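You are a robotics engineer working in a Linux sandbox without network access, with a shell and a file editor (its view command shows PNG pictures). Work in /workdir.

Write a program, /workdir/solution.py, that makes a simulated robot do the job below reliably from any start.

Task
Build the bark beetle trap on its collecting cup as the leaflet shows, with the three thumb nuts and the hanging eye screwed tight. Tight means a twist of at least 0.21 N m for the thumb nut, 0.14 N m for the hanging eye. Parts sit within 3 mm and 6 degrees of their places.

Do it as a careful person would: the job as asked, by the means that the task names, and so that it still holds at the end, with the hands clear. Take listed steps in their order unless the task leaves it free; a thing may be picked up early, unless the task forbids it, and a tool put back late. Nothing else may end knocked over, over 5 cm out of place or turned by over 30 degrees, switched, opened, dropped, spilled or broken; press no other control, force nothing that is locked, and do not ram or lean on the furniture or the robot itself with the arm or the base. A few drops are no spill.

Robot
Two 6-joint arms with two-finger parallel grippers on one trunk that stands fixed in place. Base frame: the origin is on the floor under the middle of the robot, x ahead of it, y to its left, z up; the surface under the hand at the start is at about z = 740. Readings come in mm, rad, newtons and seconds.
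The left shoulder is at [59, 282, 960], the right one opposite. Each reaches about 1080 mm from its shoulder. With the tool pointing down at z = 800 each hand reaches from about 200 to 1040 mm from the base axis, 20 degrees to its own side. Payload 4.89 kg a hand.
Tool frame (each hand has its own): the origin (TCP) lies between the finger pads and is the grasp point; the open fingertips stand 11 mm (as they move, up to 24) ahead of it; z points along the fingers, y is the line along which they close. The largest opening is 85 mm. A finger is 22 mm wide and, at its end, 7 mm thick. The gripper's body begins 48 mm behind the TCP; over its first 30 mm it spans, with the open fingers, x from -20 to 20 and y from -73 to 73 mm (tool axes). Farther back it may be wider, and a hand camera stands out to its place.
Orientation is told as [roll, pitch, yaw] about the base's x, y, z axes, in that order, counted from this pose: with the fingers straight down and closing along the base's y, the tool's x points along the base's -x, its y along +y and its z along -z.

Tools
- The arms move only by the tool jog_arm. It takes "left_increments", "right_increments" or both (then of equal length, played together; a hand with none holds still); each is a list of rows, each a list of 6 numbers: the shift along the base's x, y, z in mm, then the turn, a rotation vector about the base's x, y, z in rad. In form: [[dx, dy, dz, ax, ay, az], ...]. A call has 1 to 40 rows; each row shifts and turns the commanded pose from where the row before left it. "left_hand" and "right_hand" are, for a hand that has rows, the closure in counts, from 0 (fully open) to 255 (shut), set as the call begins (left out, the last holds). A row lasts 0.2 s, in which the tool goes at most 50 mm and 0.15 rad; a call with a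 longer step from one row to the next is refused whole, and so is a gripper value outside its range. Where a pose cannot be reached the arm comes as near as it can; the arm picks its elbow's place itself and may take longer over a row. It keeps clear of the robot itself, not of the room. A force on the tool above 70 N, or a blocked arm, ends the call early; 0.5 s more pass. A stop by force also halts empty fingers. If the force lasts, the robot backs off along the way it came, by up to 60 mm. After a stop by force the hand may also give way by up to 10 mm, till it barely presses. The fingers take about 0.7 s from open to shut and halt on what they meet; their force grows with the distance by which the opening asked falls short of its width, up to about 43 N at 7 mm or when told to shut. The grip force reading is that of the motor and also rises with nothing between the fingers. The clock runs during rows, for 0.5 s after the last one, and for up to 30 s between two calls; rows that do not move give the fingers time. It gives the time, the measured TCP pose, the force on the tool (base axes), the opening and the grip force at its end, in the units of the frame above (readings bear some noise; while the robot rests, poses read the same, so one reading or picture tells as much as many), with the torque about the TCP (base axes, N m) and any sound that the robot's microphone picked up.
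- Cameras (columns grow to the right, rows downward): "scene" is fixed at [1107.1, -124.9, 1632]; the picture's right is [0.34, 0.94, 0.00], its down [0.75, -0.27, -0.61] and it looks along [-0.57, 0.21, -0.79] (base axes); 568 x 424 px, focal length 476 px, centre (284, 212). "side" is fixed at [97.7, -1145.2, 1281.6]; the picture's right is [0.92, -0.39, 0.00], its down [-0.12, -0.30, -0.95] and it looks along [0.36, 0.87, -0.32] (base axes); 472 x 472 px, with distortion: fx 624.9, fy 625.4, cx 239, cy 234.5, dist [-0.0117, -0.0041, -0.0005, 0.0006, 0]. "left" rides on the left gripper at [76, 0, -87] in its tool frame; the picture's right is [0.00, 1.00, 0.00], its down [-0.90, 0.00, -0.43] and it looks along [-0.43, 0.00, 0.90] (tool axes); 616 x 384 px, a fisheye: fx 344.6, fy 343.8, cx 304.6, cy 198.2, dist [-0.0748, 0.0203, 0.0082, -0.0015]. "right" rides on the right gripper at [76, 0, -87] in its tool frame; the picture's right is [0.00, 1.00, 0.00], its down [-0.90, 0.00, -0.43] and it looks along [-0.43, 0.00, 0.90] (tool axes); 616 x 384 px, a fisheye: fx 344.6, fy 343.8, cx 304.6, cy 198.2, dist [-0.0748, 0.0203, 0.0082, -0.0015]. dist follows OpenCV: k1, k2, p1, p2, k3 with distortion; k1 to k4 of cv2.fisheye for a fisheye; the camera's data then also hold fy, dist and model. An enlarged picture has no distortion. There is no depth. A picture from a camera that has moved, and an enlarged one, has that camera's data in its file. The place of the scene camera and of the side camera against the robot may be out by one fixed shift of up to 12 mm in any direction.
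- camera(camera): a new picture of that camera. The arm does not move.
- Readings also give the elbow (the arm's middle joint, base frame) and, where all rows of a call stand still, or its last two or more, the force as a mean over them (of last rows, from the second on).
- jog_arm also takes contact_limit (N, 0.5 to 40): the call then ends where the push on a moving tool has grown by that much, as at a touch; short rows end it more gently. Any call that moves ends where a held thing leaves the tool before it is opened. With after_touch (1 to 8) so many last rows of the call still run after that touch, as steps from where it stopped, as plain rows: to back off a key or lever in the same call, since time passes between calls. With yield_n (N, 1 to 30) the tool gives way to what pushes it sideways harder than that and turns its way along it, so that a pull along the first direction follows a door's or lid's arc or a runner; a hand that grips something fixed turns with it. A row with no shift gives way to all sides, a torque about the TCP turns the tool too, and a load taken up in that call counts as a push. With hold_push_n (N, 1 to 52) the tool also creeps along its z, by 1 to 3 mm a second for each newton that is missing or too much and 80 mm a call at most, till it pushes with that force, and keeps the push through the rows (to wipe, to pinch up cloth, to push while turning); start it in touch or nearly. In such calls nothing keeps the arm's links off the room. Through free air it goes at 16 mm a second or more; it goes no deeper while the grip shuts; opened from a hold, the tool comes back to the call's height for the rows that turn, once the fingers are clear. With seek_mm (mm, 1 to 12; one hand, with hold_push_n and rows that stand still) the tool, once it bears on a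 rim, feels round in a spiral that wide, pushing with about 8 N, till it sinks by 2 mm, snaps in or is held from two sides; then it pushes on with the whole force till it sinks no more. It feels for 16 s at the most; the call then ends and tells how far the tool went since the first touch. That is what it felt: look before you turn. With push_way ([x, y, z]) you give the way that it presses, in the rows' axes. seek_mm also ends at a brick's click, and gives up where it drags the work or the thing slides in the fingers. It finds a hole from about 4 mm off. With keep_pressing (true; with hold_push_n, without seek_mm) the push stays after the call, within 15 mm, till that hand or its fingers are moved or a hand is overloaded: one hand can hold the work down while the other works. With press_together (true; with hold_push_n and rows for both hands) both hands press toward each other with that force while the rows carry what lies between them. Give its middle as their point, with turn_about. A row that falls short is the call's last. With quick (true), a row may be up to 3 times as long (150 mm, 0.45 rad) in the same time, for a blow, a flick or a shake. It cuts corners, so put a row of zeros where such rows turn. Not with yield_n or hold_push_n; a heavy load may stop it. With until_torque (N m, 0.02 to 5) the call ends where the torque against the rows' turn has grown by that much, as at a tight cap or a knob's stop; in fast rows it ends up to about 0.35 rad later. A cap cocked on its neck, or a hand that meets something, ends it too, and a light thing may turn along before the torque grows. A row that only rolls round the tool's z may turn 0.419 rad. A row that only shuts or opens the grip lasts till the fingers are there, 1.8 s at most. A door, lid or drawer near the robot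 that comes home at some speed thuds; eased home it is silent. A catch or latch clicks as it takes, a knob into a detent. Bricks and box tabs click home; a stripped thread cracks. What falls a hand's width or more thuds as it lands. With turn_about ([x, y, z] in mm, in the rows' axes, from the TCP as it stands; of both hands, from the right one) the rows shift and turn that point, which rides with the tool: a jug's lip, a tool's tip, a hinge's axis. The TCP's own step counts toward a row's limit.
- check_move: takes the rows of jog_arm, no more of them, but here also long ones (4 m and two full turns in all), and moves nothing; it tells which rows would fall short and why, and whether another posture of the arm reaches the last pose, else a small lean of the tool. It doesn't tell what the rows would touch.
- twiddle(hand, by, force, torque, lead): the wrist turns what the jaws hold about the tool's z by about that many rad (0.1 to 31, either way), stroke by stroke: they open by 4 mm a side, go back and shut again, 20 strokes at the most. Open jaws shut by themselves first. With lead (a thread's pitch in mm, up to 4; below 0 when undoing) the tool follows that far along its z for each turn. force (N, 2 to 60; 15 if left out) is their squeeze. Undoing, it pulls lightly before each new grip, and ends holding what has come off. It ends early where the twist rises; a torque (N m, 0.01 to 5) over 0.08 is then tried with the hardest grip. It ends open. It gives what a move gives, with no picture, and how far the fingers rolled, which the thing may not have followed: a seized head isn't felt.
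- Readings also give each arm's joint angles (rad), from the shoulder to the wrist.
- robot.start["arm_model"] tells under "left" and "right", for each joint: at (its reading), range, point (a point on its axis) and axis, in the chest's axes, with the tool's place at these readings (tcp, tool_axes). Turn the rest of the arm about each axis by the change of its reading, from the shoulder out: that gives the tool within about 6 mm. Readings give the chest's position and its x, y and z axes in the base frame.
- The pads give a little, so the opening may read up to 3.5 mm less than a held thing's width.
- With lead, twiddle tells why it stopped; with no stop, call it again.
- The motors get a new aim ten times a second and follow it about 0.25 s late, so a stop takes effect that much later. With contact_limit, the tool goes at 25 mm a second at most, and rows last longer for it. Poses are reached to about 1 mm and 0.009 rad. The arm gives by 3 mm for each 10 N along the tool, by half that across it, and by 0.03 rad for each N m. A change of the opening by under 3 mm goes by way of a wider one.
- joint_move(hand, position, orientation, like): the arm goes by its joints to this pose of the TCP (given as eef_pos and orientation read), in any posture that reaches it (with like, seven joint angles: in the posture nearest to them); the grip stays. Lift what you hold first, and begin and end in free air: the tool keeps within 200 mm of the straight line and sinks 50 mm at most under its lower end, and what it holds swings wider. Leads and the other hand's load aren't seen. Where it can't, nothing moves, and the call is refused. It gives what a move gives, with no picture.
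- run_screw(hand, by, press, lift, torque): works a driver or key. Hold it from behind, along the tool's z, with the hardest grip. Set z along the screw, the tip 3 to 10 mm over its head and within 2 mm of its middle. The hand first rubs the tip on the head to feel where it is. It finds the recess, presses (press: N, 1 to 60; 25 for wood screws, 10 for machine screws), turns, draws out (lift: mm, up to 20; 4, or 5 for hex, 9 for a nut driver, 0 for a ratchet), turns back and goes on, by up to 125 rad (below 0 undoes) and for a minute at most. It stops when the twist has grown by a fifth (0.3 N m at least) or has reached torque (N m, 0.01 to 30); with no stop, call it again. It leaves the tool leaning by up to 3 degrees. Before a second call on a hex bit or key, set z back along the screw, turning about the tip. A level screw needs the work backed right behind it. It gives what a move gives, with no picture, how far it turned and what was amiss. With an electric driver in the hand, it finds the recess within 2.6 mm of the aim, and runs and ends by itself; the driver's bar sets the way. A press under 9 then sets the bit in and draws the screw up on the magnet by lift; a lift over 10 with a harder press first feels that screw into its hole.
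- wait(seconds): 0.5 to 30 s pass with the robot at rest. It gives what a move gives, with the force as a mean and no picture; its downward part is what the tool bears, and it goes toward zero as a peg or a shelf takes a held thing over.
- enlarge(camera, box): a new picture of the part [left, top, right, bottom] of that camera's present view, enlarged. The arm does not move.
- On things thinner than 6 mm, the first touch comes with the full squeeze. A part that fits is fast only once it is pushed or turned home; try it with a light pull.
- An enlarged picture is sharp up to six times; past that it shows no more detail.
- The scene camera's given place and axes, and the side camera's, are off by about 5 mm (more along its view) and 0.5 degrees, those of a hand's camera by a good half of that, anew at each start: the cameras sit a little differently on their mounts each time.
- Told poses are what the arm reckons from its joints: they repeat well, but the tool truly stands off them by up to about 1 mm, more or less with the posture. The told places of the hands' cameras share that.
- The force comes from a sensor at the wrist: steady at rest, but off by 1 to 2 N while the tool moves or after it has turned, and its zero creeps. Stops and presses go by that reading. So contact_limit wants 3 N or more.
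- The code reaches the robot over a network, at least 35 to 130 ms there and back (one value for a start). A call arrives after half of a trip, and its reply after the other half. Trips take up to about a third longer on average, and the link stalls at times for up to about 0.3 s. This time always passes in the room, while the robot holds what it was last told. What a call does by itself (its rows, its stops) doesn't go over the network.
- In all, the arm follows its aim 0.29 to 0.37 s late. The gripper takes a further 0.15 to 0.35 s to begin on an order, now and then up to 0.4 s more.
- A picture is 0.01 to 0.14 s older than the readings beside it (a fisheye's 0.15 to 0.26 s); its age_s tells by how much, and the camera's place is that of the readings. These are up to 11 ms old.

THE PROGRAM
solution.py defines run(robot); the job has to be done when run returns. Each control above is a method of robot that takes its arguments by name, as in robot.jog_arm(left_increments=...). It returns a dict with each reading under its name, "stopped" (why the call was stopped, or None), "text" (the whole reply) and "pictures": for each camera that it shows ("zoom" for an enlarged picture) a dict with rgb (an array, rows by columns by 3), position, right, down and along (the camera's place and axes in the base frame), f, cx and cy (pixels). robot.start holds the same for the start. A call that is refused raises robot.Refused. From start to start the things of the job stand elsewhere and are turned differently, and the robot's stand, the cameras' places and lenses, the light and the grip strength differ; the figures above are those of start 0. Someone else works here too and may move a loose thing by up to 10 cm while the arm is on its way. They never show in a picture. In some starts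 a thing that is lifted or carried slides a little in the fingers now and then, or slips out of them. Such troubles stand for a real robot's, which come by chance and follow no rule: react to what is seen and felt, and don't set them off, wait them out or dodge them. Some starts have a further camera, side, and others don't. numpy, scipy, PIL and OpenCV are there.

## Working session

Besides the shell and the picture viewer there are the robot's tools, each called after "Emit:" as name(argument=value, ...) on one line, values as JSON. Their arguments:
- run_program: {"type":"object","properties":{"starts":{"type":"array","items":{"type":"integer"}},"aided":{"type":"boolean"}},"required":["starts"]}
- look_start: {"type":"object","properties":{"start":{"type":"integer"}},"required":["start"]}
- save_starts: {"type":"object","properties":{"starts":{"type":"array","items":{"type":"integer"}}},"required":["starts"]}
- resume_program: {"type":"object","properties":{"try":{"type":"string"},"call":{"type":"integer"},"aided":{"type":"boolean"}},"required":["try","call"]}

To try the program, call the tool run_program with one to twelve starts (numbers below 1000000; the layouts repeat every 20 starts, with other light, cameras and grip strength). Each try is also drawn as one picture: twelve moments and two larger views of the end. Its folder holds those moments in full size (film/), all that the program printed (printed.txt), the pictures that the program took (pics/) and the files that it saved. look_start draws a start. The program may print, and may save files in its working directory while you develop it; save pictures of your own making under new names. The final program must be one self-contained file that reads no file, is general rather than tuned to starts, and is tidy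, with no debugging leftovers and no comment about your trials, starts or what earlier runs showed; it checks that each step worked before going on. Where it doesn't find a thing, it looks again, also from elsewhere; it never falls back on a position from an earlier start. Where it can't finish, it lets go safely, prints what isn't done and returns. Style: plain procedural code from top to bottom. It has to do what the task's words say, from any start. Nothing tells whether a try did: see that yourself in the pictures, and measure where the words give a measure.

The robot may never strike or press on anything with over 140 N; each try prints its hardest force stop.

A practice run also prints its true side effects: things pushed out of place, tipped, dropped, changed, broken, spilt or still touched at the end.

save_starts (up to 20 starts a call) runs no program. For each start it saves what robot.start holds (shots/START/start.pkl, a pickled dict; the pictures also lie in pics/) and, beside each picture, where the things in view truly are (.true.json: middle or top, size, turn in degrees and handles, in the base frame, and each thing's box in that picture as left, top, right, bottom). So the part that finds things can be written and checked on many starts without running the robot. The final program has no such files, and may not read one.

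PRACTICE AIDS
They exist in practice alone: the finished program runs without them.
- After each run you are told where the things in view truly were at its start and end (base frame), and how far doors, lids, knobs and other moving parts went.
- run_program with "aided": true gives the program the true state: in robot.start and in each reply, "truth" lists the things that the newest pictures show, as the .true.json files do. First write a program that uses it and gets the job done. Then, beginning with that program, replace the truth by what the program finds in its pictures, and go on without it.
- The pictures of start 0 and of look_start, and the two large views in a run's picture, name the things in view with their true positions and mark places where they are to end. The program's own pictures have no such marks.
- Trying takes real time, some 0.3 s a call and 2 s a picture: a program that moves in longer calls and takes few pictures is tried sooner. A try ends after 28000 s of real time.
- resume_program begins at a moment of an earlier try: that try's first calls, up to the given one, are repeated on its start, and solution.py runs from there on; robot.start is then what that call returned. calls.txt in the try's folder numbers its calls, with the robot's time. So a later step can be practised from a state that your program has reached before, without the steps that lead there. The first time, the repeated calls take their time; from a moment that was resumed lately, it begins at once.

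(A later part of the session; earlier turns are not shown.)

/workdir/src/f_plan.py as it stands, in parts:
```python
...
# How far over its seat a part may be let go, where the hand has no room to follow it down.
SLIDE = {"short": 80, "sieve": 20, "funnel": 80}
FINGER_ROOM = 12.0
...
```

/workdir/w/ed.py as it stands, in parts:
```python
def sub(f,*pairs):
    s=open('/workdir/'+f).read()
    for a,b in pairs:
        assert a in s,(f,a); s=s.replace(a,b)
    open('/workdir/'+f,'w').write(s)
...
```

```bash
cd /workdir && cat src/b_shapes.py src/c_vision.py
```

```text
# ---------------------------------------------------------------- the shapes of the parts

def shape(drums=(), bores=(), rings=(), bars=(), solids=(), hoop=None, lobes=0.0):
    """Drums and the bores through them are (x, y, r, bottom, top); solids are drums that only hide edges.
    Rings (x, y, r, z) and bars (two points) are further edges; a hoop (z, radius, tube radius) stands upright.
    Lobes is the depth of twelve waves in the rings, as a share of their radius."""
    return SimpleNamespace(drums=list(drums), bores=list(bores), rings=list(rings), bars=list(bars),
                           solids=list(drums) + list(solids), hoop=hoop, lobes=lobes)


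def at_rods(*figures, places=ROD_XY):
    return [(x, y, *figures) for x, y in places]


def spokes(inner, outer, half_width, z):
    return [apply(yawed(i * THIRD), [(inner, y, z), (outer, y, z)])
            for i in range(3) for y in (-half_width, half_width)]


def rods_shape(bare_from, places=ROD_XY, top=ROD_TOP):
    return shape(drums=at_rods(3.0, bare_from, top - 2.0, places=places), rings=at_rods(2.0, top, places=places))


def spacer_shape(length):
    return shape(drums=[(0, 0, 8.0, 0, length)], rings=[(0, 0, 4.4, 0), (0, 0, 4.4, length)])


SHAPES = {
    "cup": shape(drums=at_rods(7.5, 4.0, SLEEVE_TOP) + rods_shape(SLEEVE_TOP).drums, solids=[(0, 0, 51.0, 0, 60.0)],
                 rings=[(0, 0, 52.0, 60.0), (0, 0, 46.7, 60.0)] + rods_shape(SLEEVE_TOP).rings),
    "sieve": shape(drums=[(0, 0, 7.0, 4.0, 23.0), (0, 0, 42.9, -0.5, 4.0)]),
    "funnel": shape(drums=[(0, 0, 55.0, 39.0, 56.0)] + at_rods(10.5, LUG_BOTTOM, 56.0),
                    bores=[(0, 0, 53.2, 41.0, 56.0)] + at_rods(3.7, 53.2, 56.0),
                    solids=[(0, 0, 52.0, 37.0, 40.0), (0, 0, 34.0, 24.0, 37.0), (0, 0, 15.5, 0, 24.0)]),
    "holder": shape(drums=[(0, 0, 15.0, 0, 22.0)] + at_rods(10.5, 0, PLATE), bores=at_rods(3.7, 1.2, PLATE),
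                    bars=spokes(18, 60, 6.0, PLATE), rings=[(0, 0, 11.85, 22.0)]),
    "roof": shape(drums=[(0, 0, 12.8, 15.5, BOSS_TOP - 0.3), (0, 0, 84.0, 1, PLATE), (0, 0, 3.0, BOSS_TOP, STUD_TOP - 1.5)],
                  bores=at_rods(3.7, 1.0, 4.7), rings=[(0, 0, 2.0, STUD_TOP)]),
    "short": spacer_shape(40.0),
    "long": spacer_shape(50.0),
    "vial": shape(drums=[(0, 0, 10.0, 0, 39.5)], rings=[(0, 0, 10.0, 28.0)]),
    "nut": shape(drums=[(0, 0, 13.4, 4.0, 15.0)], rings=[(0, 0, 3.1, 16.0)]),
    "eye": shape(drums=[(0, 0, 11.0, 0, 12.0)], hoop=(29.0, 13.0, 4.5)),
}
CLOSE_SHAPES = dict(SHAPES, nut=shape(rings=[(0, 0, 3.2, 16.0), (0, 0, 12.6, 16.0), (0, 0, 13.45, 15.0), (0, 0, 13.45, 4.0)],
                                      solids=[(0, 0, 12.8, 4.0, 15.0)], lobes=0.04))


def trap_shape():
    """The cup with all that has been fitted to it."""
    whole = shape()
    for kind, (dx, dy, dz) in [("cup", (0, 0, 0))] + [(part.kind, part.seat[:3, 3]) for part in job.fitted]:
        whole.bars += [bar + (dx, dy, dz) for bar in SHAPES[kind].bars]
        for name in ("drums", "bores", "rings", "solids"):
            getattr(whole, name).extend((x + dx, y + dy, radius, *(z + dz for z in levels))
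                                        for x, y, radius, *levels in getattr(SHAPES[kind], name))
    return whole


def hidden_by(form, points, eye):
    """Which points the form's solids hide from the eye; all in the form's frame."""
    hidden = np.zeros(len(points), bool)
    rays = eye - points + 1e-9
    for x, y, radius, bottom, top in form.solids:
        start = points[:, :2] - (x, y)
        a = (rays[:, :2] ** 2).sum(1)
        b = (start * rays[:, :2]).sum(1)
        root = np.sqrt(np.maximum(b * b - a * ((start ** 2).sum(1) - (radius - 0.05) ** 2), 0))
        caps = np.sort((np.array([[bottom + 0.05], [top - 0.05]]) - points[:, 2]) / rays[:, 2], axis=0)
        enters = np.maximum(np.maximum((-b - root) / a, caps[0]), 0)
        leaves = np.minimum(np.minimum((-b + root) / a, caps[1]), 1)
        blocked = enters < leaves
        for bore in form.bores:
            if bottom <= bore[3] < top and np.hypot(bore[0] - x, bore[1] - y) + bore[2] < radius:
                ends = points[:, :2] + np.array([enters, leaves])[..., None] * rays[:, :2]
                blocked &= np.linalg.norm(ends - bore[:2], axis=2).max(0) > bore[2] + 0.01
        hidden |= blocked
    if form.hoop:
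        offsets = hoop_line(form.hoop, 24)[0][None] - points[:, None]
        along = np.maximum((offsets * unit(rays)[:, None]).sum(2), 0)
        gaps = np.linalg.norm(offsets - along[..., None] * unit(rays)[:, None], axis=2)
        hidden |= gaps.min(1) < form.hoop[2] - 0.2
    return hidden


def hoop_line(hoop, count):
    angles = np.linspace(0, 2 * np.pi, count, endpoint=False)
    cos, sin = np.cos(angles), np.sin(angles)
    return np.c_[hoop[1] * cos, 0 * cos, hoop[0] + hoop[1] * sin], np.c_[-sin, 0 * cos, cos]


def outline(form, eye, spacing):
    """Points on the edges that the eye sees, with their directions; all in the form's frame."""
    points, directions = [], []
    rings = form.rings + [(x, y, radius, z) for x, y, radius, *ends in form.drums + form.bores for z in ends]
    bars = list(form.bars)
    for x, y, radius, bottom, top in form.drums:
        distance = np.hypot(eye[0] - x, eye[1] - y)
        if distance > 1.5 * radius:
            for sign in (-1, 1):
                angle = np.arctan2(eye[1] - y, eye[0] - x) + sign * np.arccos(radius / distance)
                foot = (x + radius * np.cos(angle), y + radius * np.sin(angle))
                bars.append(np.array([(*foot, bottom), (*foot, top)]))
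    for x, y, radius, z in rings:
        angles = np.linspace(0, 2 * np.pi, max(14, int(20 * np.sqrt(radius) / spacing)), endpoint=False)
        cos, sin = np.cos(angles), np.sin(angles)
        radii, slope = radius * (1 + form.lobes * np.cos(12 * angles)), -12 * form.lobes * np.sin(12 * angles)
        points.append(np.c_[x + radii * cos, y + radii * sin, z + 0 * cos])
        directions.append(unit(np.c_[slope * cos - sin, slope * sin + cos, 0 * cos]))
    for start, end in bars:
        count = int(np.linalg.norm(np.cross(end - start, unit(eye - end))) / spacing) + 1
        points.append(start + np.outer((np.arange(count) + 0.5) / count, end - start))
        directions.append(np.tile(unit(end - start), (count, 1)))
    if form.hoop:
        middles, tangents = hoop_line(form.hoop, int(2 * np.pi * form.hoop[1] / spacing))
        for sign in (-1, 1):
            points.append(middles + sign * form.hoop[2] * unit(np.cross(tangents, eye - middles)))
            directions.append(tangents)
    points, directions = np.vstack(points), np.vstack(directions)
    seen = ~hidden_by(form, points, eye)
    return points[seen], directions[seen]


# ---------------------------------------------------------------- measuring in pictures

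def fingertip(opening):
    """How far the fingertips stand ahead of the TCP."""
    return np.sqrt(57.0 ** 2 - (opening / 2 - 5.0) ** 2) - 32.0


def make_view(picture, hand, tool, opening):
    return SimpleNamespace(lens=picture, rgb=picture["rgb"], hand=hand, tool=tool, opening=opening, fields={})


def camera_of(view):
    return view.tool @ job.mount[view.hand]


def pixels(lens, points):
    """Where points, given in the camera's frame, fall in its picture."""
    x, y, z = np.atleast_2d(points).T
    if lens.get("model") == "fisheye":
        radius = np.hypot(x, y) + 1e-9
        angle = np.arctan2(radius, z)
        scale = angle * np.polyval([*lens["dist"][::-1], 1.0], np.minimum(angle, 1.3) ** 2) / radius
    else:
        scale = 1 / np.maximum(z, 1.0)
    return np.c_[lens["cx"] + lens["f"] * x * scale, lens["cy"] + lens.get("fy", lens["f"]) * y * scale] - 0.5


def project(view, points):
    return pixels(view.lens, apply(inverse(camera_of(view)), points))


def in_sight(view, points):
    """Which points lie inside the picture and are not behind a finger."""
    spots = project(view, points)
    seen = np.all((spots > 3) & (spots < np.array(view.rgb.shape[1::-1]) - 4), axis=1)
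    to_tool = inverse(view.tool)
    start = apply(to_tool, points)
    rays = apply(to_tool, camera_of(view)[:3, 3]) - start + 1e-9
    half, tip = view.opening / 2, fingertip(view.opening)
    for sign in (-1, 1):
        for box in ([(-12, sign * (half + 0.3), tip - 38), (12, sign * (half + 13), tip + 1)],
                    [(-20, sign * half, -90), (20, sign * (half + 40), tip - 38)]):
            cuts = np.sort((np.array(box)[:, None] - start) / rays, axis=0)
            seen &= np.maximum(cuts[0].max(1), 0) > cuts[1].min(1)
    return seen


def edges_in_view(view, form, frame, spacing, screens=()):
    """The visible edge points (in the form's frame), their pixels and their normals in the picture."""
    eye = camera_of(view)[:3, 3]
    points, directions = outline(form, apply(inverse(frame), eye), spacing)
    placed = apply(frame, points)
    seen = in_sight(view, placed)
    for other, other_frame in screens:
        seen &= ~hidden_by(other, apply(inverse(other_frame), placed), apply(inverse(other_frame), eye))
    spots = project(view, placed)
    along = unit(project(view, apply(frame, points + 0.1 * directions)) - spots)
    return points[seen], spots[seen], np.c_[-along[:, 1], along[:, 0]][seen]


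def pixels_per_mm(view, point):
    camera = camera_of(view)
    spots = project(view, [point, point + camera[:3, 0], point + camera[:3, 1]])
    return float(np.linalg.norm(spots[1:] - spots[0], axis=1).mean())


def gradients(rgb, blur):
    smooth = cv2.GaussianBlur(rgb.astype(np.float32), (0, 0), blur)
    return cv2.Sobel(smooth, cv2.CV_32F, 1, 0) / 8, cv2.Sobel(smooth, cv2.CV_32F, 0, 1) / 8


def direction_field(rgb):
    """The edge normal at each pixel as cosine and sine of twice its angle; short where the edge is faint."""
    gx, gy = gradients(rgb, 0.7)
    xx, yy, xy = (gx * gx).sum(2), (gy * gy).sum(2), (gx * gy).sum(2)
    faint = 10 + 0.3 * cv2.blur(rgb.max(2).astype(np.float32), (5, 5))
    return np.dstack([xx - yy, 2 * xy]) / (xx + yy + faint)[..., None]


def shrunk_field(view, shrink):
    if shrink not in view.fields:
        small = cv2.resize(view.rgb, None, fx=1 / shrink, fy=1 / shrink, interpolation=cv2.INTER_AREA)
        view.fields[shrink] = direction_field(small)
    return view.fields[shrink]


def doubled(normals):
    """Edge normals in the form of the direction field, weighted to give a mean."""
    return np.c_[normals[:, 0] ** 2 - normals[:, 1] ** 2, 2 * normals[:, 0] * normals[:, 1]] / len(normals)


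def edge_response(field, offsets, normals):
    """At each pixel, how well the field agrees with edges at these offsets from it."""
    size = int(np.abs(offsets).max()) + 2
    kernel = np.zeros((2 * size + 1, 2 * size + 1, 2), np.float32)
    cols, rows = (np.rint(offsets).astype(int) + size).T
    np.add.at(kernel, (rows, cols), doubled(normals))
    return sum(cv2.filter2D(field[..., i], -1, kernel[..., i], borderType=cv2.BORDER_CONSTANT) for i in (0, 1))


def search(view, form, guesses, reach):
    """Slides each guessed pose level by up to reach; gives the best score and its pose."""
    best = (0.0, guesses[0])
    for guess in guesses:
        points, spots, normals = edges_in_view(view, form, guess, 2.0)
        if len(points) < 10:
            continue
        middle = apply(guess, points.mean(0))
        scale = pixels_per_mm(view, middle)
        shrink = max(1, int(round(0.6 * scale)))
        span = int(1.2 * reach * scale / shrink) + 1
        field = cv2.copyMakeBorder(shrunk_field(view, shrink), span, span + 1, span, span + 1, cv2.BORDER_CONSTANT)
        cols, rows = ((spots + 0.5) / shrink).astype(int).T
        patches = sliding_window_view(field, (2 * span + 1, 2 * span + 1, 2))[rows, cols, 0]
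        response = (patches.reshape(len(points), -1, 2) @ np.float32(doubled(normals))[..., None]).sum((0, 2))
        slopes = (project(view, middle + np.eye(3)[:2]) - project(view, middle)) / shrink
        shifts = (np.indices(patches.shape[1:3])[::-1].reshape(2, -1).T - span) @ inverse(slopes)
        peak = np.argmax(response - 2 * (np.linalg.norm(shifts, axis=1) > reach))
        if response[peak] > best[0]:
            best = (float(response[peak]), pose((*shifts[peak], 0)) @ guess)
    return best


def match_edges(view, form, frame, span, screens=()):
    """For each edge point of the form, the nearest clear edge of the picture within span mm of it."""
    points, spots, normals = edges_in_view(view, form, frame, 0.7, screens)
    if len(points) == 0:
        return SimpleNamespace(view=view, points=points, spots=spots, normals=normals, scale=1.0, expected=1)
    scale = pixels_per_mm(view, apply(frame, points.mean(0)))
    if "gradients" not in view.fields:
        view.fields["gradients"] = gradients(view.rgb, 1.0)
    width = max(2.5, span * scale)
    offsets = np.arange(-np.ceil(width) - 0.5, np.ceil(width) + 0.6, 0.5)
    samples = (spots[:, None] + offsets[:, None] * normals[:, None]).astype(np.float32)
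    gx, gy = (cv2.remap(g, samples, None, cv2.INTER_CUBIC) for g in view.fields["gradients"])
    nx, ny = normals[:, 0, None, None], normals[:, 1, None, None]
    across = np.linalg.norm(gx * nx + gy * ny, axis=2)
    along = np.linalg.norm(gy * nx - gx * ny, axis=2)
    before, here, after = across[:, :-2], across[:, 1:-1], across[:, 2:]
    is_edge = (here >= before) & (here > after) & (here > 2.0) & (here > 1.5 * along[:, 1:-1])
    merit = is_edge * here / (here + 8.0) * np.exp(-(offsets[1:-1] / width) ** 2)
    pick = (np.arange(len(points)), merit.argmax(1))
    fine = 0.25 * (before - after)[pick] / np.minimum((before + after - 2 * here)[pick], -1e-6)
    spots = spots + (offsets[1:-1][pick[1]] + fine)[:, None] * normals
    found = merit[pick] > 0
    return SimpleNamespace(view=view, points=points[found], spots=spots[found], normals=normals[found],
                           scale=scale, expected=len(points))


def misfit(match, frame):
    """The distances in mm between the form's edges and those matched to them."""
    return ((project(match.view, apply(frame, match.points)) - match.spots) * match.normals).sum(1) / match.scale


def weighed(matches, frame, span):
    """All misfits, scaled to count as a few dozen independent ones; those far out count little."""
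    errors = np.concatenate([misfit(match, frame) for match in matches])
    return errors / np.hypot(span / 4, errors / 2) * 5 / np.sqrt(len(errors) + 25)


def agreement(matches, frame):
    """The share of the form's edges that the pictures show where they should be."""
    close = sum((np.abs(misfit(match, frame)) < max(0.3, 0.8 / match.scale)).sum() for match in matches)
    return close / max(30, sum(match.expected for match in matches))


def explore(view, form, frame, freedom, pivot, screens):
    """Tries many poses within the freedom on ever finer pictures; gives the best one in units of the freedom."""
    points, spots, normals = edges_in_view(view, form, frame, 2.0, screens)
    if len(points) < 10:
        return np.zeros(6)
    scale = pixels_per_mm(view, apply(frame, points.mean(0)))
    local = apply(inverse(pivot) @ frame, points)

    def spots_at(trials):
        steps = trials * freedom
        placed = local @ Rotation.from_rotvec(-steps[:, 3:]).as_matrix() + steps[:, None, :3]
        return project(view, apply(pivot, placed.reshape(-1, 3))).reshape(len(trials), -1, 2)

    slopes = ((spots_at(0.1 * np.eye(6)) - spots) * normals).sum(2) / (0.1 * scale)
    random = np.random.default_rng(0)
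    trials = 1.5 * random.normal(size=(1500, 6))
    for grain in (1.6, 1.2, 0.9, 0.7, 0.5, 0.4, 0.3):
        shrink = max(1, int(round(scale * grain)))
        cells = np.float32((spots_at(trials) + 0.5) / shrink - 0.5)
        scores = (cv2.remap(shrunk_field(view, shrink), cells, None, cv2.INTER_LINEAR) * doubled(normals)).sum((1, 2))
        best = trials[np.argsort(0.004 * (trials ** 2).sum(1) - scores)[:30]]
        spread = inverse(slopes @ slopes.T / len(points) / (0.35 * grain) ** 2 + 4 * np.eye(6))
        trials = np.vstack([best, np.repeat(best, 20, axis=0) + random.multivariate_normal(np.zeros(6), spread, 600)])
    return best[0]


def fit(view, form, frame, freedom, screens=(), pivot=None, near=False):
    """Fits the form to the picture's edges; gives the pose and its agreement with them.
    Freedom is how far it is likely to have shifted along and turned about the pivot's axes."""
    pivot = pose(frame[:3, 3]) if pivot is None else pivot
    local = inverse(pivot) @ frame

    def moved(values):
        return pivot @ pose(*np.split(values * freedom, 2)) @ local

    values = np.zeros(6) if near else explore(view, form, frame, freedom, pivot, screens)
    for span in (0.8, 0.5, 0.35):
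        matches = [match_edges(view, form, moved(values), span, screens)]
        values = least_squares(lambda v: np.r_[weighed(matches, moved(v), span), v], values, method="lm").x
    return moved(values), agreement(matches, moved(values))
```

```bash
cd /workdir && cat src/d_survey.py; cat w/spy.py w/plan.py w/build.sh w/ck.sh w/log.sh w/ed.py w/fv.py
```

```text
# ---------------------------------------------------------------- finding the parts on the table

MAP_CORNER = np.array([250.0, -580.0])
MAP_CELL = 1.25
MAP_SIZE = (680, 1024)
COUNT = {"cup": 1, "roof": 1, "funnel": 3, "sieve": 1, "holder": 1, "short": 6, "long": 3, "vial": 1,
         "nut": 3, "eye": 1}
LARGE = ("cup", "roof", "funnel", "sieve", "holder")
ROLLING = ("short", "long", "vial")
SMALL = ROLLING + ("nut", "eye")
SYMMETRY = {"cup": THIRD, "roof": THIRD, "funnel": THIRD, "holder": THIRD, "eye": np.pi}
LOW = 7
EDGE_LEVEL = {"cup": 56, "roof": LOW, "funnel": 56, "sieve": LOW, "holder": LOW, "short": 42, "long": 56,
              "vial": 42, "nut": 20, "eye": 20}
# The least and the greatest red, green and blue of a part, as shares of its strongest colour.
TINT = {"short": ((0.8, 0.83, 0.66), (1, 1, 1)), "long": ((0.97, 0.42, 0), (1, 0.8, 0.58)),
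        "vial": ((0.97, 0, 0), (1, 0.92, 0.6)), "nut": ((0.85, 0.62, 0), (1, 1, 0.75)),
        "eye": ((0.78, 0.8, 0.76), (1, 1, 1)), "funnel": ((0, 0, 0), (1, 1, 1)),
        "cup": ((0.7, 0.6, 0.35), (1, 1, 1)), "sieve": ((0.7, 0.75, 0.65), (1, 1, 1)),
        "roof": ((0, 0.97, 0), (0.9, 1, 0.95)), "holder": ((0, 0, 0), (1, 1, 1))}


def map_points(cells, z):
    cells = np.asarray(cells, float).reshape(-1, 2)
    return np.c_[MAP_CORNER + MAP_CELL * cells, np.full(len(cells), z)]


def map_cells(points):
    cells = np.rint((np.asarray(points)[..., :2] - MAP_CORNER) / MAP_CELL).astype(int)
    return tuple(np.clip(cells, 0, np.array(MAP_SIZE) - 1).T)


def top_view(views, z):
    """The views merged on the level z, steep and sharp ones counting most: colours and edge directions."""
    coarse = (MAP_SIZE[0] // 8, MAP_SIZE[1] // 8)
    points = map_points(np.indices(coarse).transpose(1, 2, 0) * 8 + 3.5, z)
    total = np.full((*MAP_SIZE, 6), 1e-6, np.float32)
    for view in views:
        steep = in_sight(view, points) * unit(camera_of(view)[:3, 3] - points)[:, 2] ** 10
        steep = cv2.erode(steep.reshape(coarse).astype(np.float32), np.ones((3, 3)))
        steep = np.maximum(steep - 0.03, 0) * (view.lens["f"] / 350) ** 2
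        left, top, width, height = cv2.boundingRect(np.uint8(steep > 0))
        if width:
            part, size = np.s_[top:top + height, left:left + width], (8 * width, 8 * height)
            spots = cv2.resize(project(view, points).reshape(*coarse, 2).astype(np.float32)[part], size)
            flat = cv2.remap(view.rgb, spots, None, cv2.INTER_LINEAR, borderMode=cv2.BORDER_REPLICATE)
            layers = np.dstack([flat, direction_field(flat), np.ones(size[::-1], np.float32)])
            total[8 * top:8 * (top + height), 8 * left:8 * (left + width)] += (
                layers * cv2.resize(steep[part], size)[..., None])
    total /= total[..., 5:] + 1e-3
    return SimpleNamespace(colour=np.int16(total[..., :3]), field=total[..., 3:5].copy(),
                           warmth=np.log((total[..., 0] + 3) / (total[..., 2] + 3)))


def resting_poses(kind, lying, xy, floor, angle_step):
    """The poses that a part can have, standing or lying with its middle over xy."""
    if lying:
        rest = up(RADIUS[kind]) @ pose(turn=(0, np.pi / 2, 0)) @ up(-HEIGHT[kind] / 2)
        angles = np.arange(0, np.pi, angle_step)
    else:
        rest, angles = np.eye(4), np.arange(0, SYMMETRY.get(kind, angle_step), angle_step)
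    return [pose((*xy, floor), (0, 0, angle)) @ rest for angle in angles]


def middle_of(part):
    return apply(part.frame, (0, 0, HEIGHT[part.kind] / 2))


def floor_at(point):
    return TABLE + TRAY_FLOOR * job.trays[map_cells(point)]


def likely_spots(top, kind, lying, level):
    """Where the top view looks like the part at that level, the likeliest spot first."""
    if kind == "eye":
        # Bright metal has no steady outline in merged views, but its colour lies between wood and tray.
        neutral = sum(cv2.blur(top.warmth * ground, (301, 301)) / (cv2.blur(np.float32(ground), (301, 301)) + 0.01)
                      for ground in (job.wood, job.trays)) / 2
        grey = cv2.morphologyEx(-np.maximum(np.abs(top.warmth - neutral), 0.1), cv2.MORPH_OPEN, np.ones((7, 7)))
        response = 2 * cv2.GaussianBlur(cv2.morphologyEx(grey, cv2.MORPH_TOPHAT, np.ones((31, 31))), (0, 0), 5)
        response *= cv2.blur(np.float32(job.wood | job.trays), (55, 55)) > 0.5
    else:
        response = np.zeros(MAP_SIZE, np.float32)
        angle_step = 0.06 if kind == "holder" else np.pi / 14 if lying else np.pi
        for frame in resting_poses(kind, lying, (0, 0), 0, angle_step):
            points, directions = outline(SHAPES[kind], apply(inverse(frame), (0, 0, 2000)), 1.0)
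            points, directions = apply(frame, points), directions @ frame[:3, :3].T
            keep = (np.abs(points[:, 2] - level) < 10) & (np.abs(directions[:, 2]) < 0.9)
            normals = unit(np.c_[directions[keep, 0], -directions[keep, 1]])
            response = np.maximum(response, edge_response(top.field, points[keep, 1::-1] / MAP_CELL, normals))
    peaks = np.argwhere((response == cv2.dilate(response, np.ones((15, 15)))) & (response > 0.15))
    return map_points(peaks[np.argsort(-response[tuple(peaks.T)])], 0)[:, :2]


def tint_of(view, form, frame):
    """The colour of the well-lit pixels inside the form's outline, as shares of its strongest channel."""
    mask = np.zeros(view.rgb.shape[:2], np.uint8)
    spots = edges_in_view(view, form, frame, 2.0)[1]
    if len(spots) < 3:
        return np.ones(3)
    cv2.fillConvexPoly(mask, cv2.convexHull(np.int32(np.rint(0.85 * spots + 0.15 * spots.mean(0)))), 1)
    colours = view.rgb[mask > 0].astype(float)
    merit = np.where(colours.max(1) < 248, colours.max(1), -colours.sum(1))
    colour = np.median(colours[merit >= np.median(merit)], axis=0) + 1.0
    return colour / colour.max()


def tint_agreement(kind, tint):
    return float(np.exp(-np.sum((tint - np.clip(tint, *TINT[kind])) ** 2) / 0.1 ** 2))


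def judge(views, kind, lying, xy):
    """Scores a part at a spot by its whole outline and its colour in the best views."""
    middle = np.array([*xy, TABLE + HEIGHT[kind] / 2])
    around = middle + min(RADIUS[kind] + 8, 55) * np.array([(1, 0, 0), (-1, 0, 0), (0, 1, 0), (0, -1, 0)])
    ranked = sorted(((unit(camera_of(view)[:3, 3] - middle)[2] ** 5 * view.lens["f"] ** 1.5, view) for view in views),
                    key=lambda pair: -pair[0])
    guesses = resting_poses(kind, lying, xy, floor_at(xy), 0.04 if kind in LARGE else np.pi / 20)
    weights, scores, tints = [], [], []
    for weight, view in ranked[:14]:
        if len(scores) < 3 and max(scores, default=1) > 0.3 and in_sight(view, around).all():
            if not scores:
                guesses = [search(view, SHAPES[kind], guesses, 10.0)[1]]
            score, frame = search(view, SHAPES[kind], guesses, 6.0 if kind in LARGE else 4.0)
            weights.append(weight)
            scores.append(score)
            tints.append(tint_of(view, SHAPES[kind], frame))
    part = SimpleNamespace(kind=kind, frame=guesses[0], lying=lying, score=0.0)
    if scores:
        doubts = sum(other.kind == kind and apart(other.frame, part.frame) < 15 for other in job.not_there)
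        doubts += lying + int((lying or kind == "eye") and job.rims[map_cells(middle_of(part))])
        tint = np.average(tints, axis=0, weights=weights)
        part.score = np.average(scores, weights=weights) * tint_agreement(kind, tint) * 0.8 ** doubts
    return part


def largest_patches(mask, least_area):
    mask = cv2.morphologyEx(np.uint8(mask), cv2.MORPH_OPEN, np.ones((5, 5)))
    contours = cv2.findContours(mask, cv2.RETR_EXTERNAL, cv2.CHAIN_APPROX_SIMPLE)[0]
    return [contour for contour in contours if cv2.contourArea(contour) * MAP_CELL ** 2 > least_area]


def filled(polygon):
    return cv2.fillPoly(np.zeros(MAP_SIZE, np.uint8), [np.int32(polygon)], 1) > 0


def grown(mask, distance):
    return cv2.distanceTransform(np.uint8(~mask), cv2.DIST_L2, 5) * MAP_CELL <= distance


def find_trays(colour):
    blue = (colour[..., 2] - colour[..., 0]) * (colour[..., 2] > 1.15 * colour[..., 0]) * (colour[..., 2] > 0.97 * colour[..., 1])
    trays = np.zeros(MAP_SIZE, bool)
    for patch in map(filled, largest_patches(blue > 15, 15000)):
        pieces = largest_patches(patch & (blue > 0.5 * np.percentile(blue[patch], 95)), 1500)
        if pieces:
            trays |= filled(cv2.boxPoints(cv2.minAreaRect(np.vstack(pieces))))
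    return trays


def find_leaflet(clutter):
    """The pose of the leaflet's lower edge: a long line with the bare table before it and print behind it."""
    printed = (~job.wood & ~job.trays) * np.minimum(8 * cv2.blur(clutter, (25, 25)), 1)
    wood, printed = (cv2.resize(np.float32(layer), None, fx=0.25, fy=0.25, interpolation=cv2.INTER_AREA)
                     for layer in (job.wood, printed))
    x, y = (np.indices((91, 91)) - 45) * 4 * MAP_CELL
    best = (0.3, None)
    for angle in np.arange(-0.8, 0.8, 0.025):
        ahead, aside = x * np.cos(angle) + y * np.sin(angle), y * np.cos(angle) - x * np.sin(angle)
        before, behind = (np.float32((abs(aside) < 205) & (abs(ahead - at) < abs(at))) for at in (-8, 15))
        response = cv2.filter2D(wood, -1, before / before.sum()) * cv2.filter2D(printed, -1, behind / behind.sum())
        if response.max() > best[0]:
            cell = np.array(np.unravel_index(response.argmax(), response.shape)) * 4 + 1.5
            best = (response.max(), pose(map_points(cell, TABLE)[0], (0, 0, angle)))
    return best[1]


def map_table(views):
    """Maps the table, its bare spots, the trays and the leaflet."""
    top = top_view(views, TABLE + LOW)
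    clutter = np.linalg.norm(top.field, axis=2)
    warmth = top.warmth * (np.abs(top.colour[..., 0] - 1.45 * top.colour[..., 1]) < 0.37 * top.colour[..., 1])
    job.wood = warmth > 0.55 * np.percentile(warmth, 92)
    job.trays = find_trays(top.colour)
    job.rims = grown(job.trays, 6) & grown(~job.trays, 6)
    patches = largest_patches(job.wood | grown(job.trays, 6), 50000)
    if not patches:
        raise Setback("the table cannot be made out")
    job.table = filled(cv2.convexHull(np.vstack(patches)))
    job.bare = ~grown(~(job.table & (job.wood | job.trays)) | job.rims | (clutter > 0.3), 18)
    job.leaflet = find_leaflet(clutter)
    job.fixtures = map_points(np.argwhere(job.trays & grown(~job.trays, MAP_CELL))[::3], TABLE + 12)
    if job.leaflet is not None:
        sheet = [(0.45 * z, y, z) for z in range(10, 280, 15) for y in range(-225, 226, 15)]
        job.fixtures = np.vstack([job.fixtures, apply(job.leaflet, sheet)])


def taken(xy):
    """Whether the spot is off the table, or belongs to the leaflet or to a known part."""
    if job.leaflet is not None:
        ahead, aside, _ = apply(inverse(job.leaflet), (*xy, TABLE))
        if ahead > 0 and abs(aside) < 215 + ahead / 2:
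            return True
    for part in job.parts + job.fitted:
        if np.abs(part.frame[:2, 3] - xy).max() < 90:
            core = {"cup": 60, "funnel": 45, "holder": 20, "roof": 84, "sieve": 44}.get(part.kind, RADIUS[part.kind] + 7)
            discs = [(0, 0, share * HEIGHT[part.kind], core) for share in (0.2, 0.5, 0.8)]
            if SYMMETRY.get(part.kind) == THIRD:
                discs += [(share * x, share * y, 0, 14) for x, y in ROD_XY for share in (0.4, 0.6, 0.8, 1)]
            discs = np.array(discs)
            if (np.linalg.norm(apply(part.frame, discs[:, :3])[:, :2] - xy, axis=1) < discs[:, 3]).any():
                return True
    return not job.table[map_cells(xy)]


def missing(kinds):
    return [kind for kind in kinds if sum(part.kind == kind for part in job.parts + job.fitted) < COUNT[kind]]


def recognise(views, kinds):
    """Adds the missing parts of these kinds that the views show to the known ones."""
    tops = {level: top_view(views, TABLE + level) for level in {LOW} | {EDGE_LEVEL[kind] for kind in missing(kinds)}}
    for group in (LARGE[:1], LARGE[1:], SMALL[:-1], SMALL[-1:]):
        candidates = []
        for kind in missing(kind for kind in group if kind in kinds):
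            for lying in (False, True)[:1 + (kind in ROLLING)]:
                level = LOW if lying else EDGE_LEVEL[kind]
                spots = [xy for xy in likely_spots(tops[level], kind, lying, level)[:200] if not taken(xy)]
                spare = 4 if kind in LARGE or lying else 20
                candidates += [judge(views, kind, lying, xy) for xy in spots[:COUNT[kind] + spare]]
        for part in sorted(candidates, key=lambda part: -part.score):
            if part.score > 0.3 and missing([part.kind]) and not taken(middle_of(part)[:2]):
                job.parts.append(part)
                job.cup = part if part.kind == "cup" else job.cup


import pickle, time, traceback
np.set_printoptions(precision=2,suppress=True,linewidth=200)
class Spy:
    def __init__(s,r): s.r=r; s.start=r.start; s.Refused=r.Refused; s.n=0; s.f=open('log.txt','w')
    def __getattr__(s,name):
        def call(**k):
            s.n+=1
            o=getattr(s.r,name)(**k)
            h=k.get('hand') or k.get('camera') or ('left' if 'left_increments' in k else 'right')
            kk={a:((len(b),np.sum(b,0).round(2).tolist()) if a.endswith('increments') else b) for a,b in k.items()}
            txt=' '.join(l for l in o['text'].split('\n') if not l.startswith(('left_','right_','chest','time')))
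            print(s.n,name,kk,'->',*([o.get('time')]+[o.get(h+'_'+q) for q in('eef_pos','orientation','ft_force','moment','opening')] if name not in('camera','enlarge') else []),txt[:400] if name not in('camera','enlarge') else '',file=s.f,flush=True)
            return o
        return call
def keep(views,name):
    pickle.dump([(v.lens,v.hand,v.tool,v.opening) for v in views],open(name+'.pkl','wb'))
_fit=fit; NF=[0]
def fit(views,form,frame,freedom,screens=(),pivot=None,near=False):
    r=_fit(views,form,frame,freedom,screens,pivot,near); NF[0]+=1
    who=traceback.extract_stack()[-2].name; v=views
    name=f'fit{job.robot.n:03d}_{NF[0]:03d}_{who}'
    P=pose(frame[:3,3]) if pivot is None else pivot
    print(' ',name,f'{r[1]:.2f}',step_between(np.eye(4),inverse(P)@r[0]@inverse(frame)@P)*(1,1,1,1e3,1e3,1e3))
    pickle.dump(((v.lens,v.hand,v.tool,v.opening),form,frame,freedom,screens,pivot,dict(job.mount),r),open(name+'.pkl','wb'))
    return r
def checkpoint(i):
    print('checkpoint',i,'call',job.robot.n,'t',job.reading['time'],'cpu',round(time.process_time()))
    d={k:v for k,v in vars(job).items() if k not in('robot','candidates','lens','reading')}
    d['lens']={h:dict(job.lens[h],rgb=job.lens[h]['rgb'][...,:0]) for h in HANDS}; d['step']=i; d['calls']=job.robot.n
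    d['reading']={k:v for k,v in job.reading.items() if k!='pictures'}
    pickle.dump(d,open(f'ck{i}.pkl','wb'))
def restore(robot,text):
    import zlib,base64
    vars(job).update(pickle.loads(zlib.decompress(base64.b64decode(text)))); job.robot=Spy(robot); job.robot.n=job.calls
CK=None
exec(open('/workdir/w/off.py').read()); exec(open('/workdir/w/eyes.py').read())
O=[]
def grasp(plan):
    p=plan.part; c,tool=best_pickup(plan.hand,p,plan.grip,near_obstacles(p.frame,p)); p.hand=plan.hand; p.hold=inverse(plan.grip); forget(p); job.held=p
    t=lean_of(plan.grip@DOWN)
    O.append(p.kind[:2]+('L' if plan.hand=='left' else '')+(f'~{t:.2f}' if t>.01 else '')+(f'[{c:.1f}]' if c>1.2 else ''))
def set_down(place):
    p=job.held; p.frame=place; p.lying=False; job.parts.append(p); job.held=None; O[-1]+='>(%.0f,%.0f)'%tuple(place[:2,3])
def put(seat):
    p=job.held; t=job.cup.frame@seat; c,f,h=best_delivery(p.hand,p.kind,t,inverse(p.hold),near_obstacles(t)); p.seat=inverse(job.cup.frame)@f; p.frame=f; job.fitted.append(p); job.held=None
    O[-1]+=(f'^{h}' if h else '')+(f'({c-.02*h:.1f})' if c-.02*h>1.2 else '')
def inspect_trap(h): pass
def look_for(k): pass
for s in map(int,sys.argv[1:]):
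    J,C,im,dt=pickle.load(open(S[s]+'/found.pkl','rb')); vars(job).update(J); O.clear(); t0=time.time()
    job.aim={h:tool_pose((470,SIDE[h]*500,1100)) for h in HANDS}
    try:
        place,way=handy_cup_place()
        if apart(place,job.cup.frame)>5:
            for p in way: shift_aside(p,place@up(ROD_TOP+20))
            grasp(plan_transfer(job.cup,place)); O[-1]+='(%.0f,%.0f)'%tuple(job.cup.frame[:2,3]); set_down(place)
        for kind,seat in leaflet_steps(): install(kind,up(THREAD.get(kind,0))@seat)
    except Setback as e: O.append('FAIL '+str(e))
    print(s,f'{time.time()-t0:.0f}s',' '.join(O).replace('0.','.'),flush=True)
#!/bin/bash
# build.sh [extra files]
cd /workdir; cat src/[a-y]_*.py "$@" > solution.py; python3 -m py_compile solution.py
#!/bin/bash
# ck.sh runfolder step : build with that checkpoint embedded
cd /workdir
python3 -c "
import zlib,base64,pickle
b=open('runs/$1/ck$2.pkl','rb').read(); print('call',pickle.loads(b)['calls'])
open('w/ck.py','w').write('CK=%r\n'%base64.b64encode(zlib.compress(b)))"
bash w/build.sh w/spy.py w/ck.py ${3:-w/x.py}
#!/bin/bash
# log.sh run n [from]
f=$(ls -d /workdir/runs/$1*)/log.txt
if [ -n "$3" ]; then awk -v a=$3 '$1>=a' $f | head -n $2; else tail -n $2 $f; fi | sed 's/[a-z]* joints allow[^]]*]//; s/_increments//; s/jog_arm //; s/0\.0,/0/g; s/, / /g' | cut -c1-${W:-300}
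def sub(f,*pairs):
    s=open('/workdir/'+f).read()
    for a,b in pairs:
        assert a in s,(f,a); s=s.replace(a,b)
    open('/workdir/'+f,'w').write(s)
def redef(f,name,text):
    import re
    s=open('/workdir/'+f).read(); a=s.index('def '+name+'('); m=re.search(r'\n\n\n(?=\S|$)',s[a:]); b=a+m.end()
    open('/workdir/'+f,'w').write(s[:a]+(text.strip('\n')+'\n\n\n' if text.strip() else '')+s[b:])
exec(open('/workdir/w/off.py').read())
# fv.py cols scale files
ims=[]
for f in sys.argv[3:]:
    a,form,frame,freedom,screens,pivot,job.mount,r=pickle.load(open(f,'rb'))
    im=draw(make_view(*a),[(form,r[0])],spacing=2.5); cv2.putText(im,f.split('/')[-1][3:-4]+f' {r[1]:.2f}',(3,22),0,.8,(0,255,255),2); ims.append(im)
sheet(ims,int(sys.argv[1]),k=float(sys.argv[2]))
```

```bash
cd /workdir && python3 - <<'E'
exec(open('w/ed.py').read())
sub('src/f_plan.py',('"sieve": 20','"sieve": 40'))
E
bash w/build.sh; (python3 w/plan.py 2 4 5 8 9 > w/p1.txt &  python3 w/plan.py 14 17 18 16 1 > w/p2.txt; wait); cat w/p1.txt w/p2.txt; cat w/off.py | head -40
```

```text
2 11s sh>(740,-200) cuL(751,58)>(661,48) si^16 fuL(1.4) shL~.15^76 sh^76 sh^76 fuL^24 sh^32 sh^32 sh^32 fuL ho vi lo~.30 lo~.15 lo roL nu nu nu[4.0] ey
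4 12s shL>(570,140) sh>(810,-110) cuL(792,50)>(692,30) si^28 fuL(1.4) shL^76 sh^76 sh^76 fuL^24 shL~.45 sh^32 sh^32 fuL ho vi lo~.45 lo~.15 lo roL nu nu nu ey
5 16s cuL(682,-33)>(662,-23) si^28 fuL(1.4) shL^76 shL~.15^76 sh^76 fuL^24 sh^32 sh^32 sh~1.00 fuL ho vi loL~.30 lo lo roL nu nu~.15[1.3]>(520,80) nuL nuL~.30>(520,80) nuL ey
8 14s si^28 fuL(1.4) shL^76 shL^76 sh^76 fuL^24 sh^32 sh^32 sh^32 fuL ho vi lo~.15[2.3] lo lo roL nu nu nu ey
9 14s cuL(717,66)>(697,26) si^28 fuL(1.4) sh^76 shL~.15^76 sh~.30^76 fuL^24 sh~.30^32 sh^32 sh^32 fuL ho vi loL~.15 loL~.30 lo roL nu nu nu ey~.30[1.4]>(610,170) eyL
14 13s cu(649,71)>(639,71) si^16 fuL(1.4) sh^76 sh~.15^76 sh^76 fuL^24 shL~.30^32 sh^32 sh^32 fuL ho vi lo~.15 loL~.15 lo roL nu nu nu ey
17 13s si^28 fuL(1.4) shL^76 sh^76 shL^76 fuL^24 sh^32 sh^32 sh~.80 fuL ho vi lo~.15 lo lo roL nu nu nuL~.15>(500,230) nuL ey
18 14s cu(659,54)>(649,44) si^16 fuL(1.4) sh^76 sh^76 shL^76 fuL^24 sh^32 sh^32 sh^32 fuL ho vi lo lo lo roL nu nu nu ey[1.2]
16 16s si^16 fuL(1.4) sh^76 sh^76 sh^76 fuL^24 sh^32 sh^32 sh^32 fuL ho vi lo lo lo~.80 roL nu nu nu ey~.15[3.8]>(380,30) ey
1 15s si^16 fuL(1.4) shL^76 sh^76 sh^76 fuL^24 sh^32 sh^32 sh^32 fuL ho vi~.15 lo lo lo roL nu[3.0] nu nu ey~.15[2.1]>(540,-160) ey
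import sys,glob,json,time; sys.path.insert(0,'/workdir/w')
from lib import load
exec(''.join(open(f).read() for f in sorted(glob.glob('/workdir/src/[a-y]_*.py'))))
np.set_printoptions(precision=2,suppress=True,linewidth=200)
MOUNT=np.eye(4); MOUNT[:3]=np.array([[0,1,0],[-.9025,0,-.4306],[-.4306,0,.9025],[76.3,0,-86.8]]).T
job.mount={h:MOUNT.copy() for h in HANDS}
def lview(f,hand=None,opening=85):
    p=load(f); hand=hand or f.split('_')[-1]
    v=make_view(p,hand,np.eye(4),opening); v.tool=v.told@inverse(MOUNT); return v
ALLT=json.load(open('/workdir/w/allt.json'))
import pickle
job.base={'left':np.array([60,420,960.]),'right':np.array([60,-420,960.])}
def draw(v,items,k=1,spacing=2.5):
    im=cv2.resize(v.rgb[...,::-1],None,fx=k,fy=k,interpolation=cv2.INTER_CUBIC)
    for form,f in items:
        for s in edges_in_view(v,form,f,spacing)[1]: cv2.circle(im,tuple(int(round(16*((x+.5)*k-.5))) for x in s),12,(0,0,255),-1,cv2.LINE_AA,4)
    return im
def sheet(ims,cols,out='w/a.png',k=1):
    H=max(i.shape[0] for i in ims);W=max(i.shape[1] for i in ims)
    ims=[cv2.copyMakeBorder(i,0,H-i.shape[0],0,W-i.shape[1],0) for i in ims]
    while len(ims)%cols: ims.append(ims[0]*0)
    im=np.vstack([np.hstack(ims[i:i+cols]) for i in range(0,len(ims),cols)])
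    cv2.imwrite(out,cv2.resize(im,None,fx=k,fy=k,interpolation=cv2.INTER_AREA))
def lviews(f): return [make_view(*a) for a in pickle.load(open(f,'rb'))]
```

```bash
cd /workdir && df -h . | tail -1; ls runs | tail -12; d=$(ls -d runs/017*); ls $d | head -8; ls $d/pics | head -8;  ls $d/pics | tail -4; ls $d | grep fit | tail -3; tail -3 $d/calls.txt; du -sh $d; cat w/lib.py | head -20; free -m
```

```text
/dev/vda        252G  3.0G   79G   4% /
020_start0
021_start21
021_start23
021_start25
021_start27
021_start28
021_start29
021_start30
021_start31
021_start33
021_start38
021_start39
calls.txt
ck1.pkl
ck10.pkl
ck100.pkl
ck11.pkl
ck12.pkl
ck13.pkl
ck14.pkl
094_zoom.json
094_zoom.png
098_zoom.json
098_zoom.png
107_zoom.json
107_zoom.png
108_zoom.json
108_zoom.png
435_zoom.json
435_zoom.png
436_zoom.json
436_zoom.png
fit385_077_measure_hold.pkl
fit386_078_measure_rods.pkl
fit387_079_measure_rods.pkl
387 814.8 s enlarge
388 816.1 s jog_arm
389 817.2 s jog_arm
197M	runs/017_start0
import numpy as np, json, cv2
def load(f):
    c=json.load(open(f+'.json'))
    for k in('position','right','down','along'): c[k]=np.array(c[k],float)
    c['rgb']=cv2.imread(f+'.png')[:,:,::-1].copy()
    return c
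def ray(c,uv):
    uv=np.atleast_2d(np.asarray(uv,float))
    x=(uv[:,0]-c['cx'])/c['f'];y=(uv[:,1]-c['cy'])/c.get('fy',c['f'])
    return x[:,None]*c['right']+y[:,None]*c['down']+c['along']
def onz(c,uv,z):
    d=ray(c,uv); return c['position']+d*((z-c['position'][2])/d[:,2])[:,None]
def onvert(c,uv,xy):
    # intersect with vertical plane through xy facing the camera
    d=ray(c,uv); n=np.r_[np.array(xy)-c['position'][:2],0]; n/=np.linalg.norm(n)
    return c['position']+d*(((np.r_[xy,0]-c['position'])@n)/(d@n))[:,None]
               total        used        free      shared  buff/cache   available
Mem:            3984         343        3342          13         524        3640
Swap:              0           0           0
```

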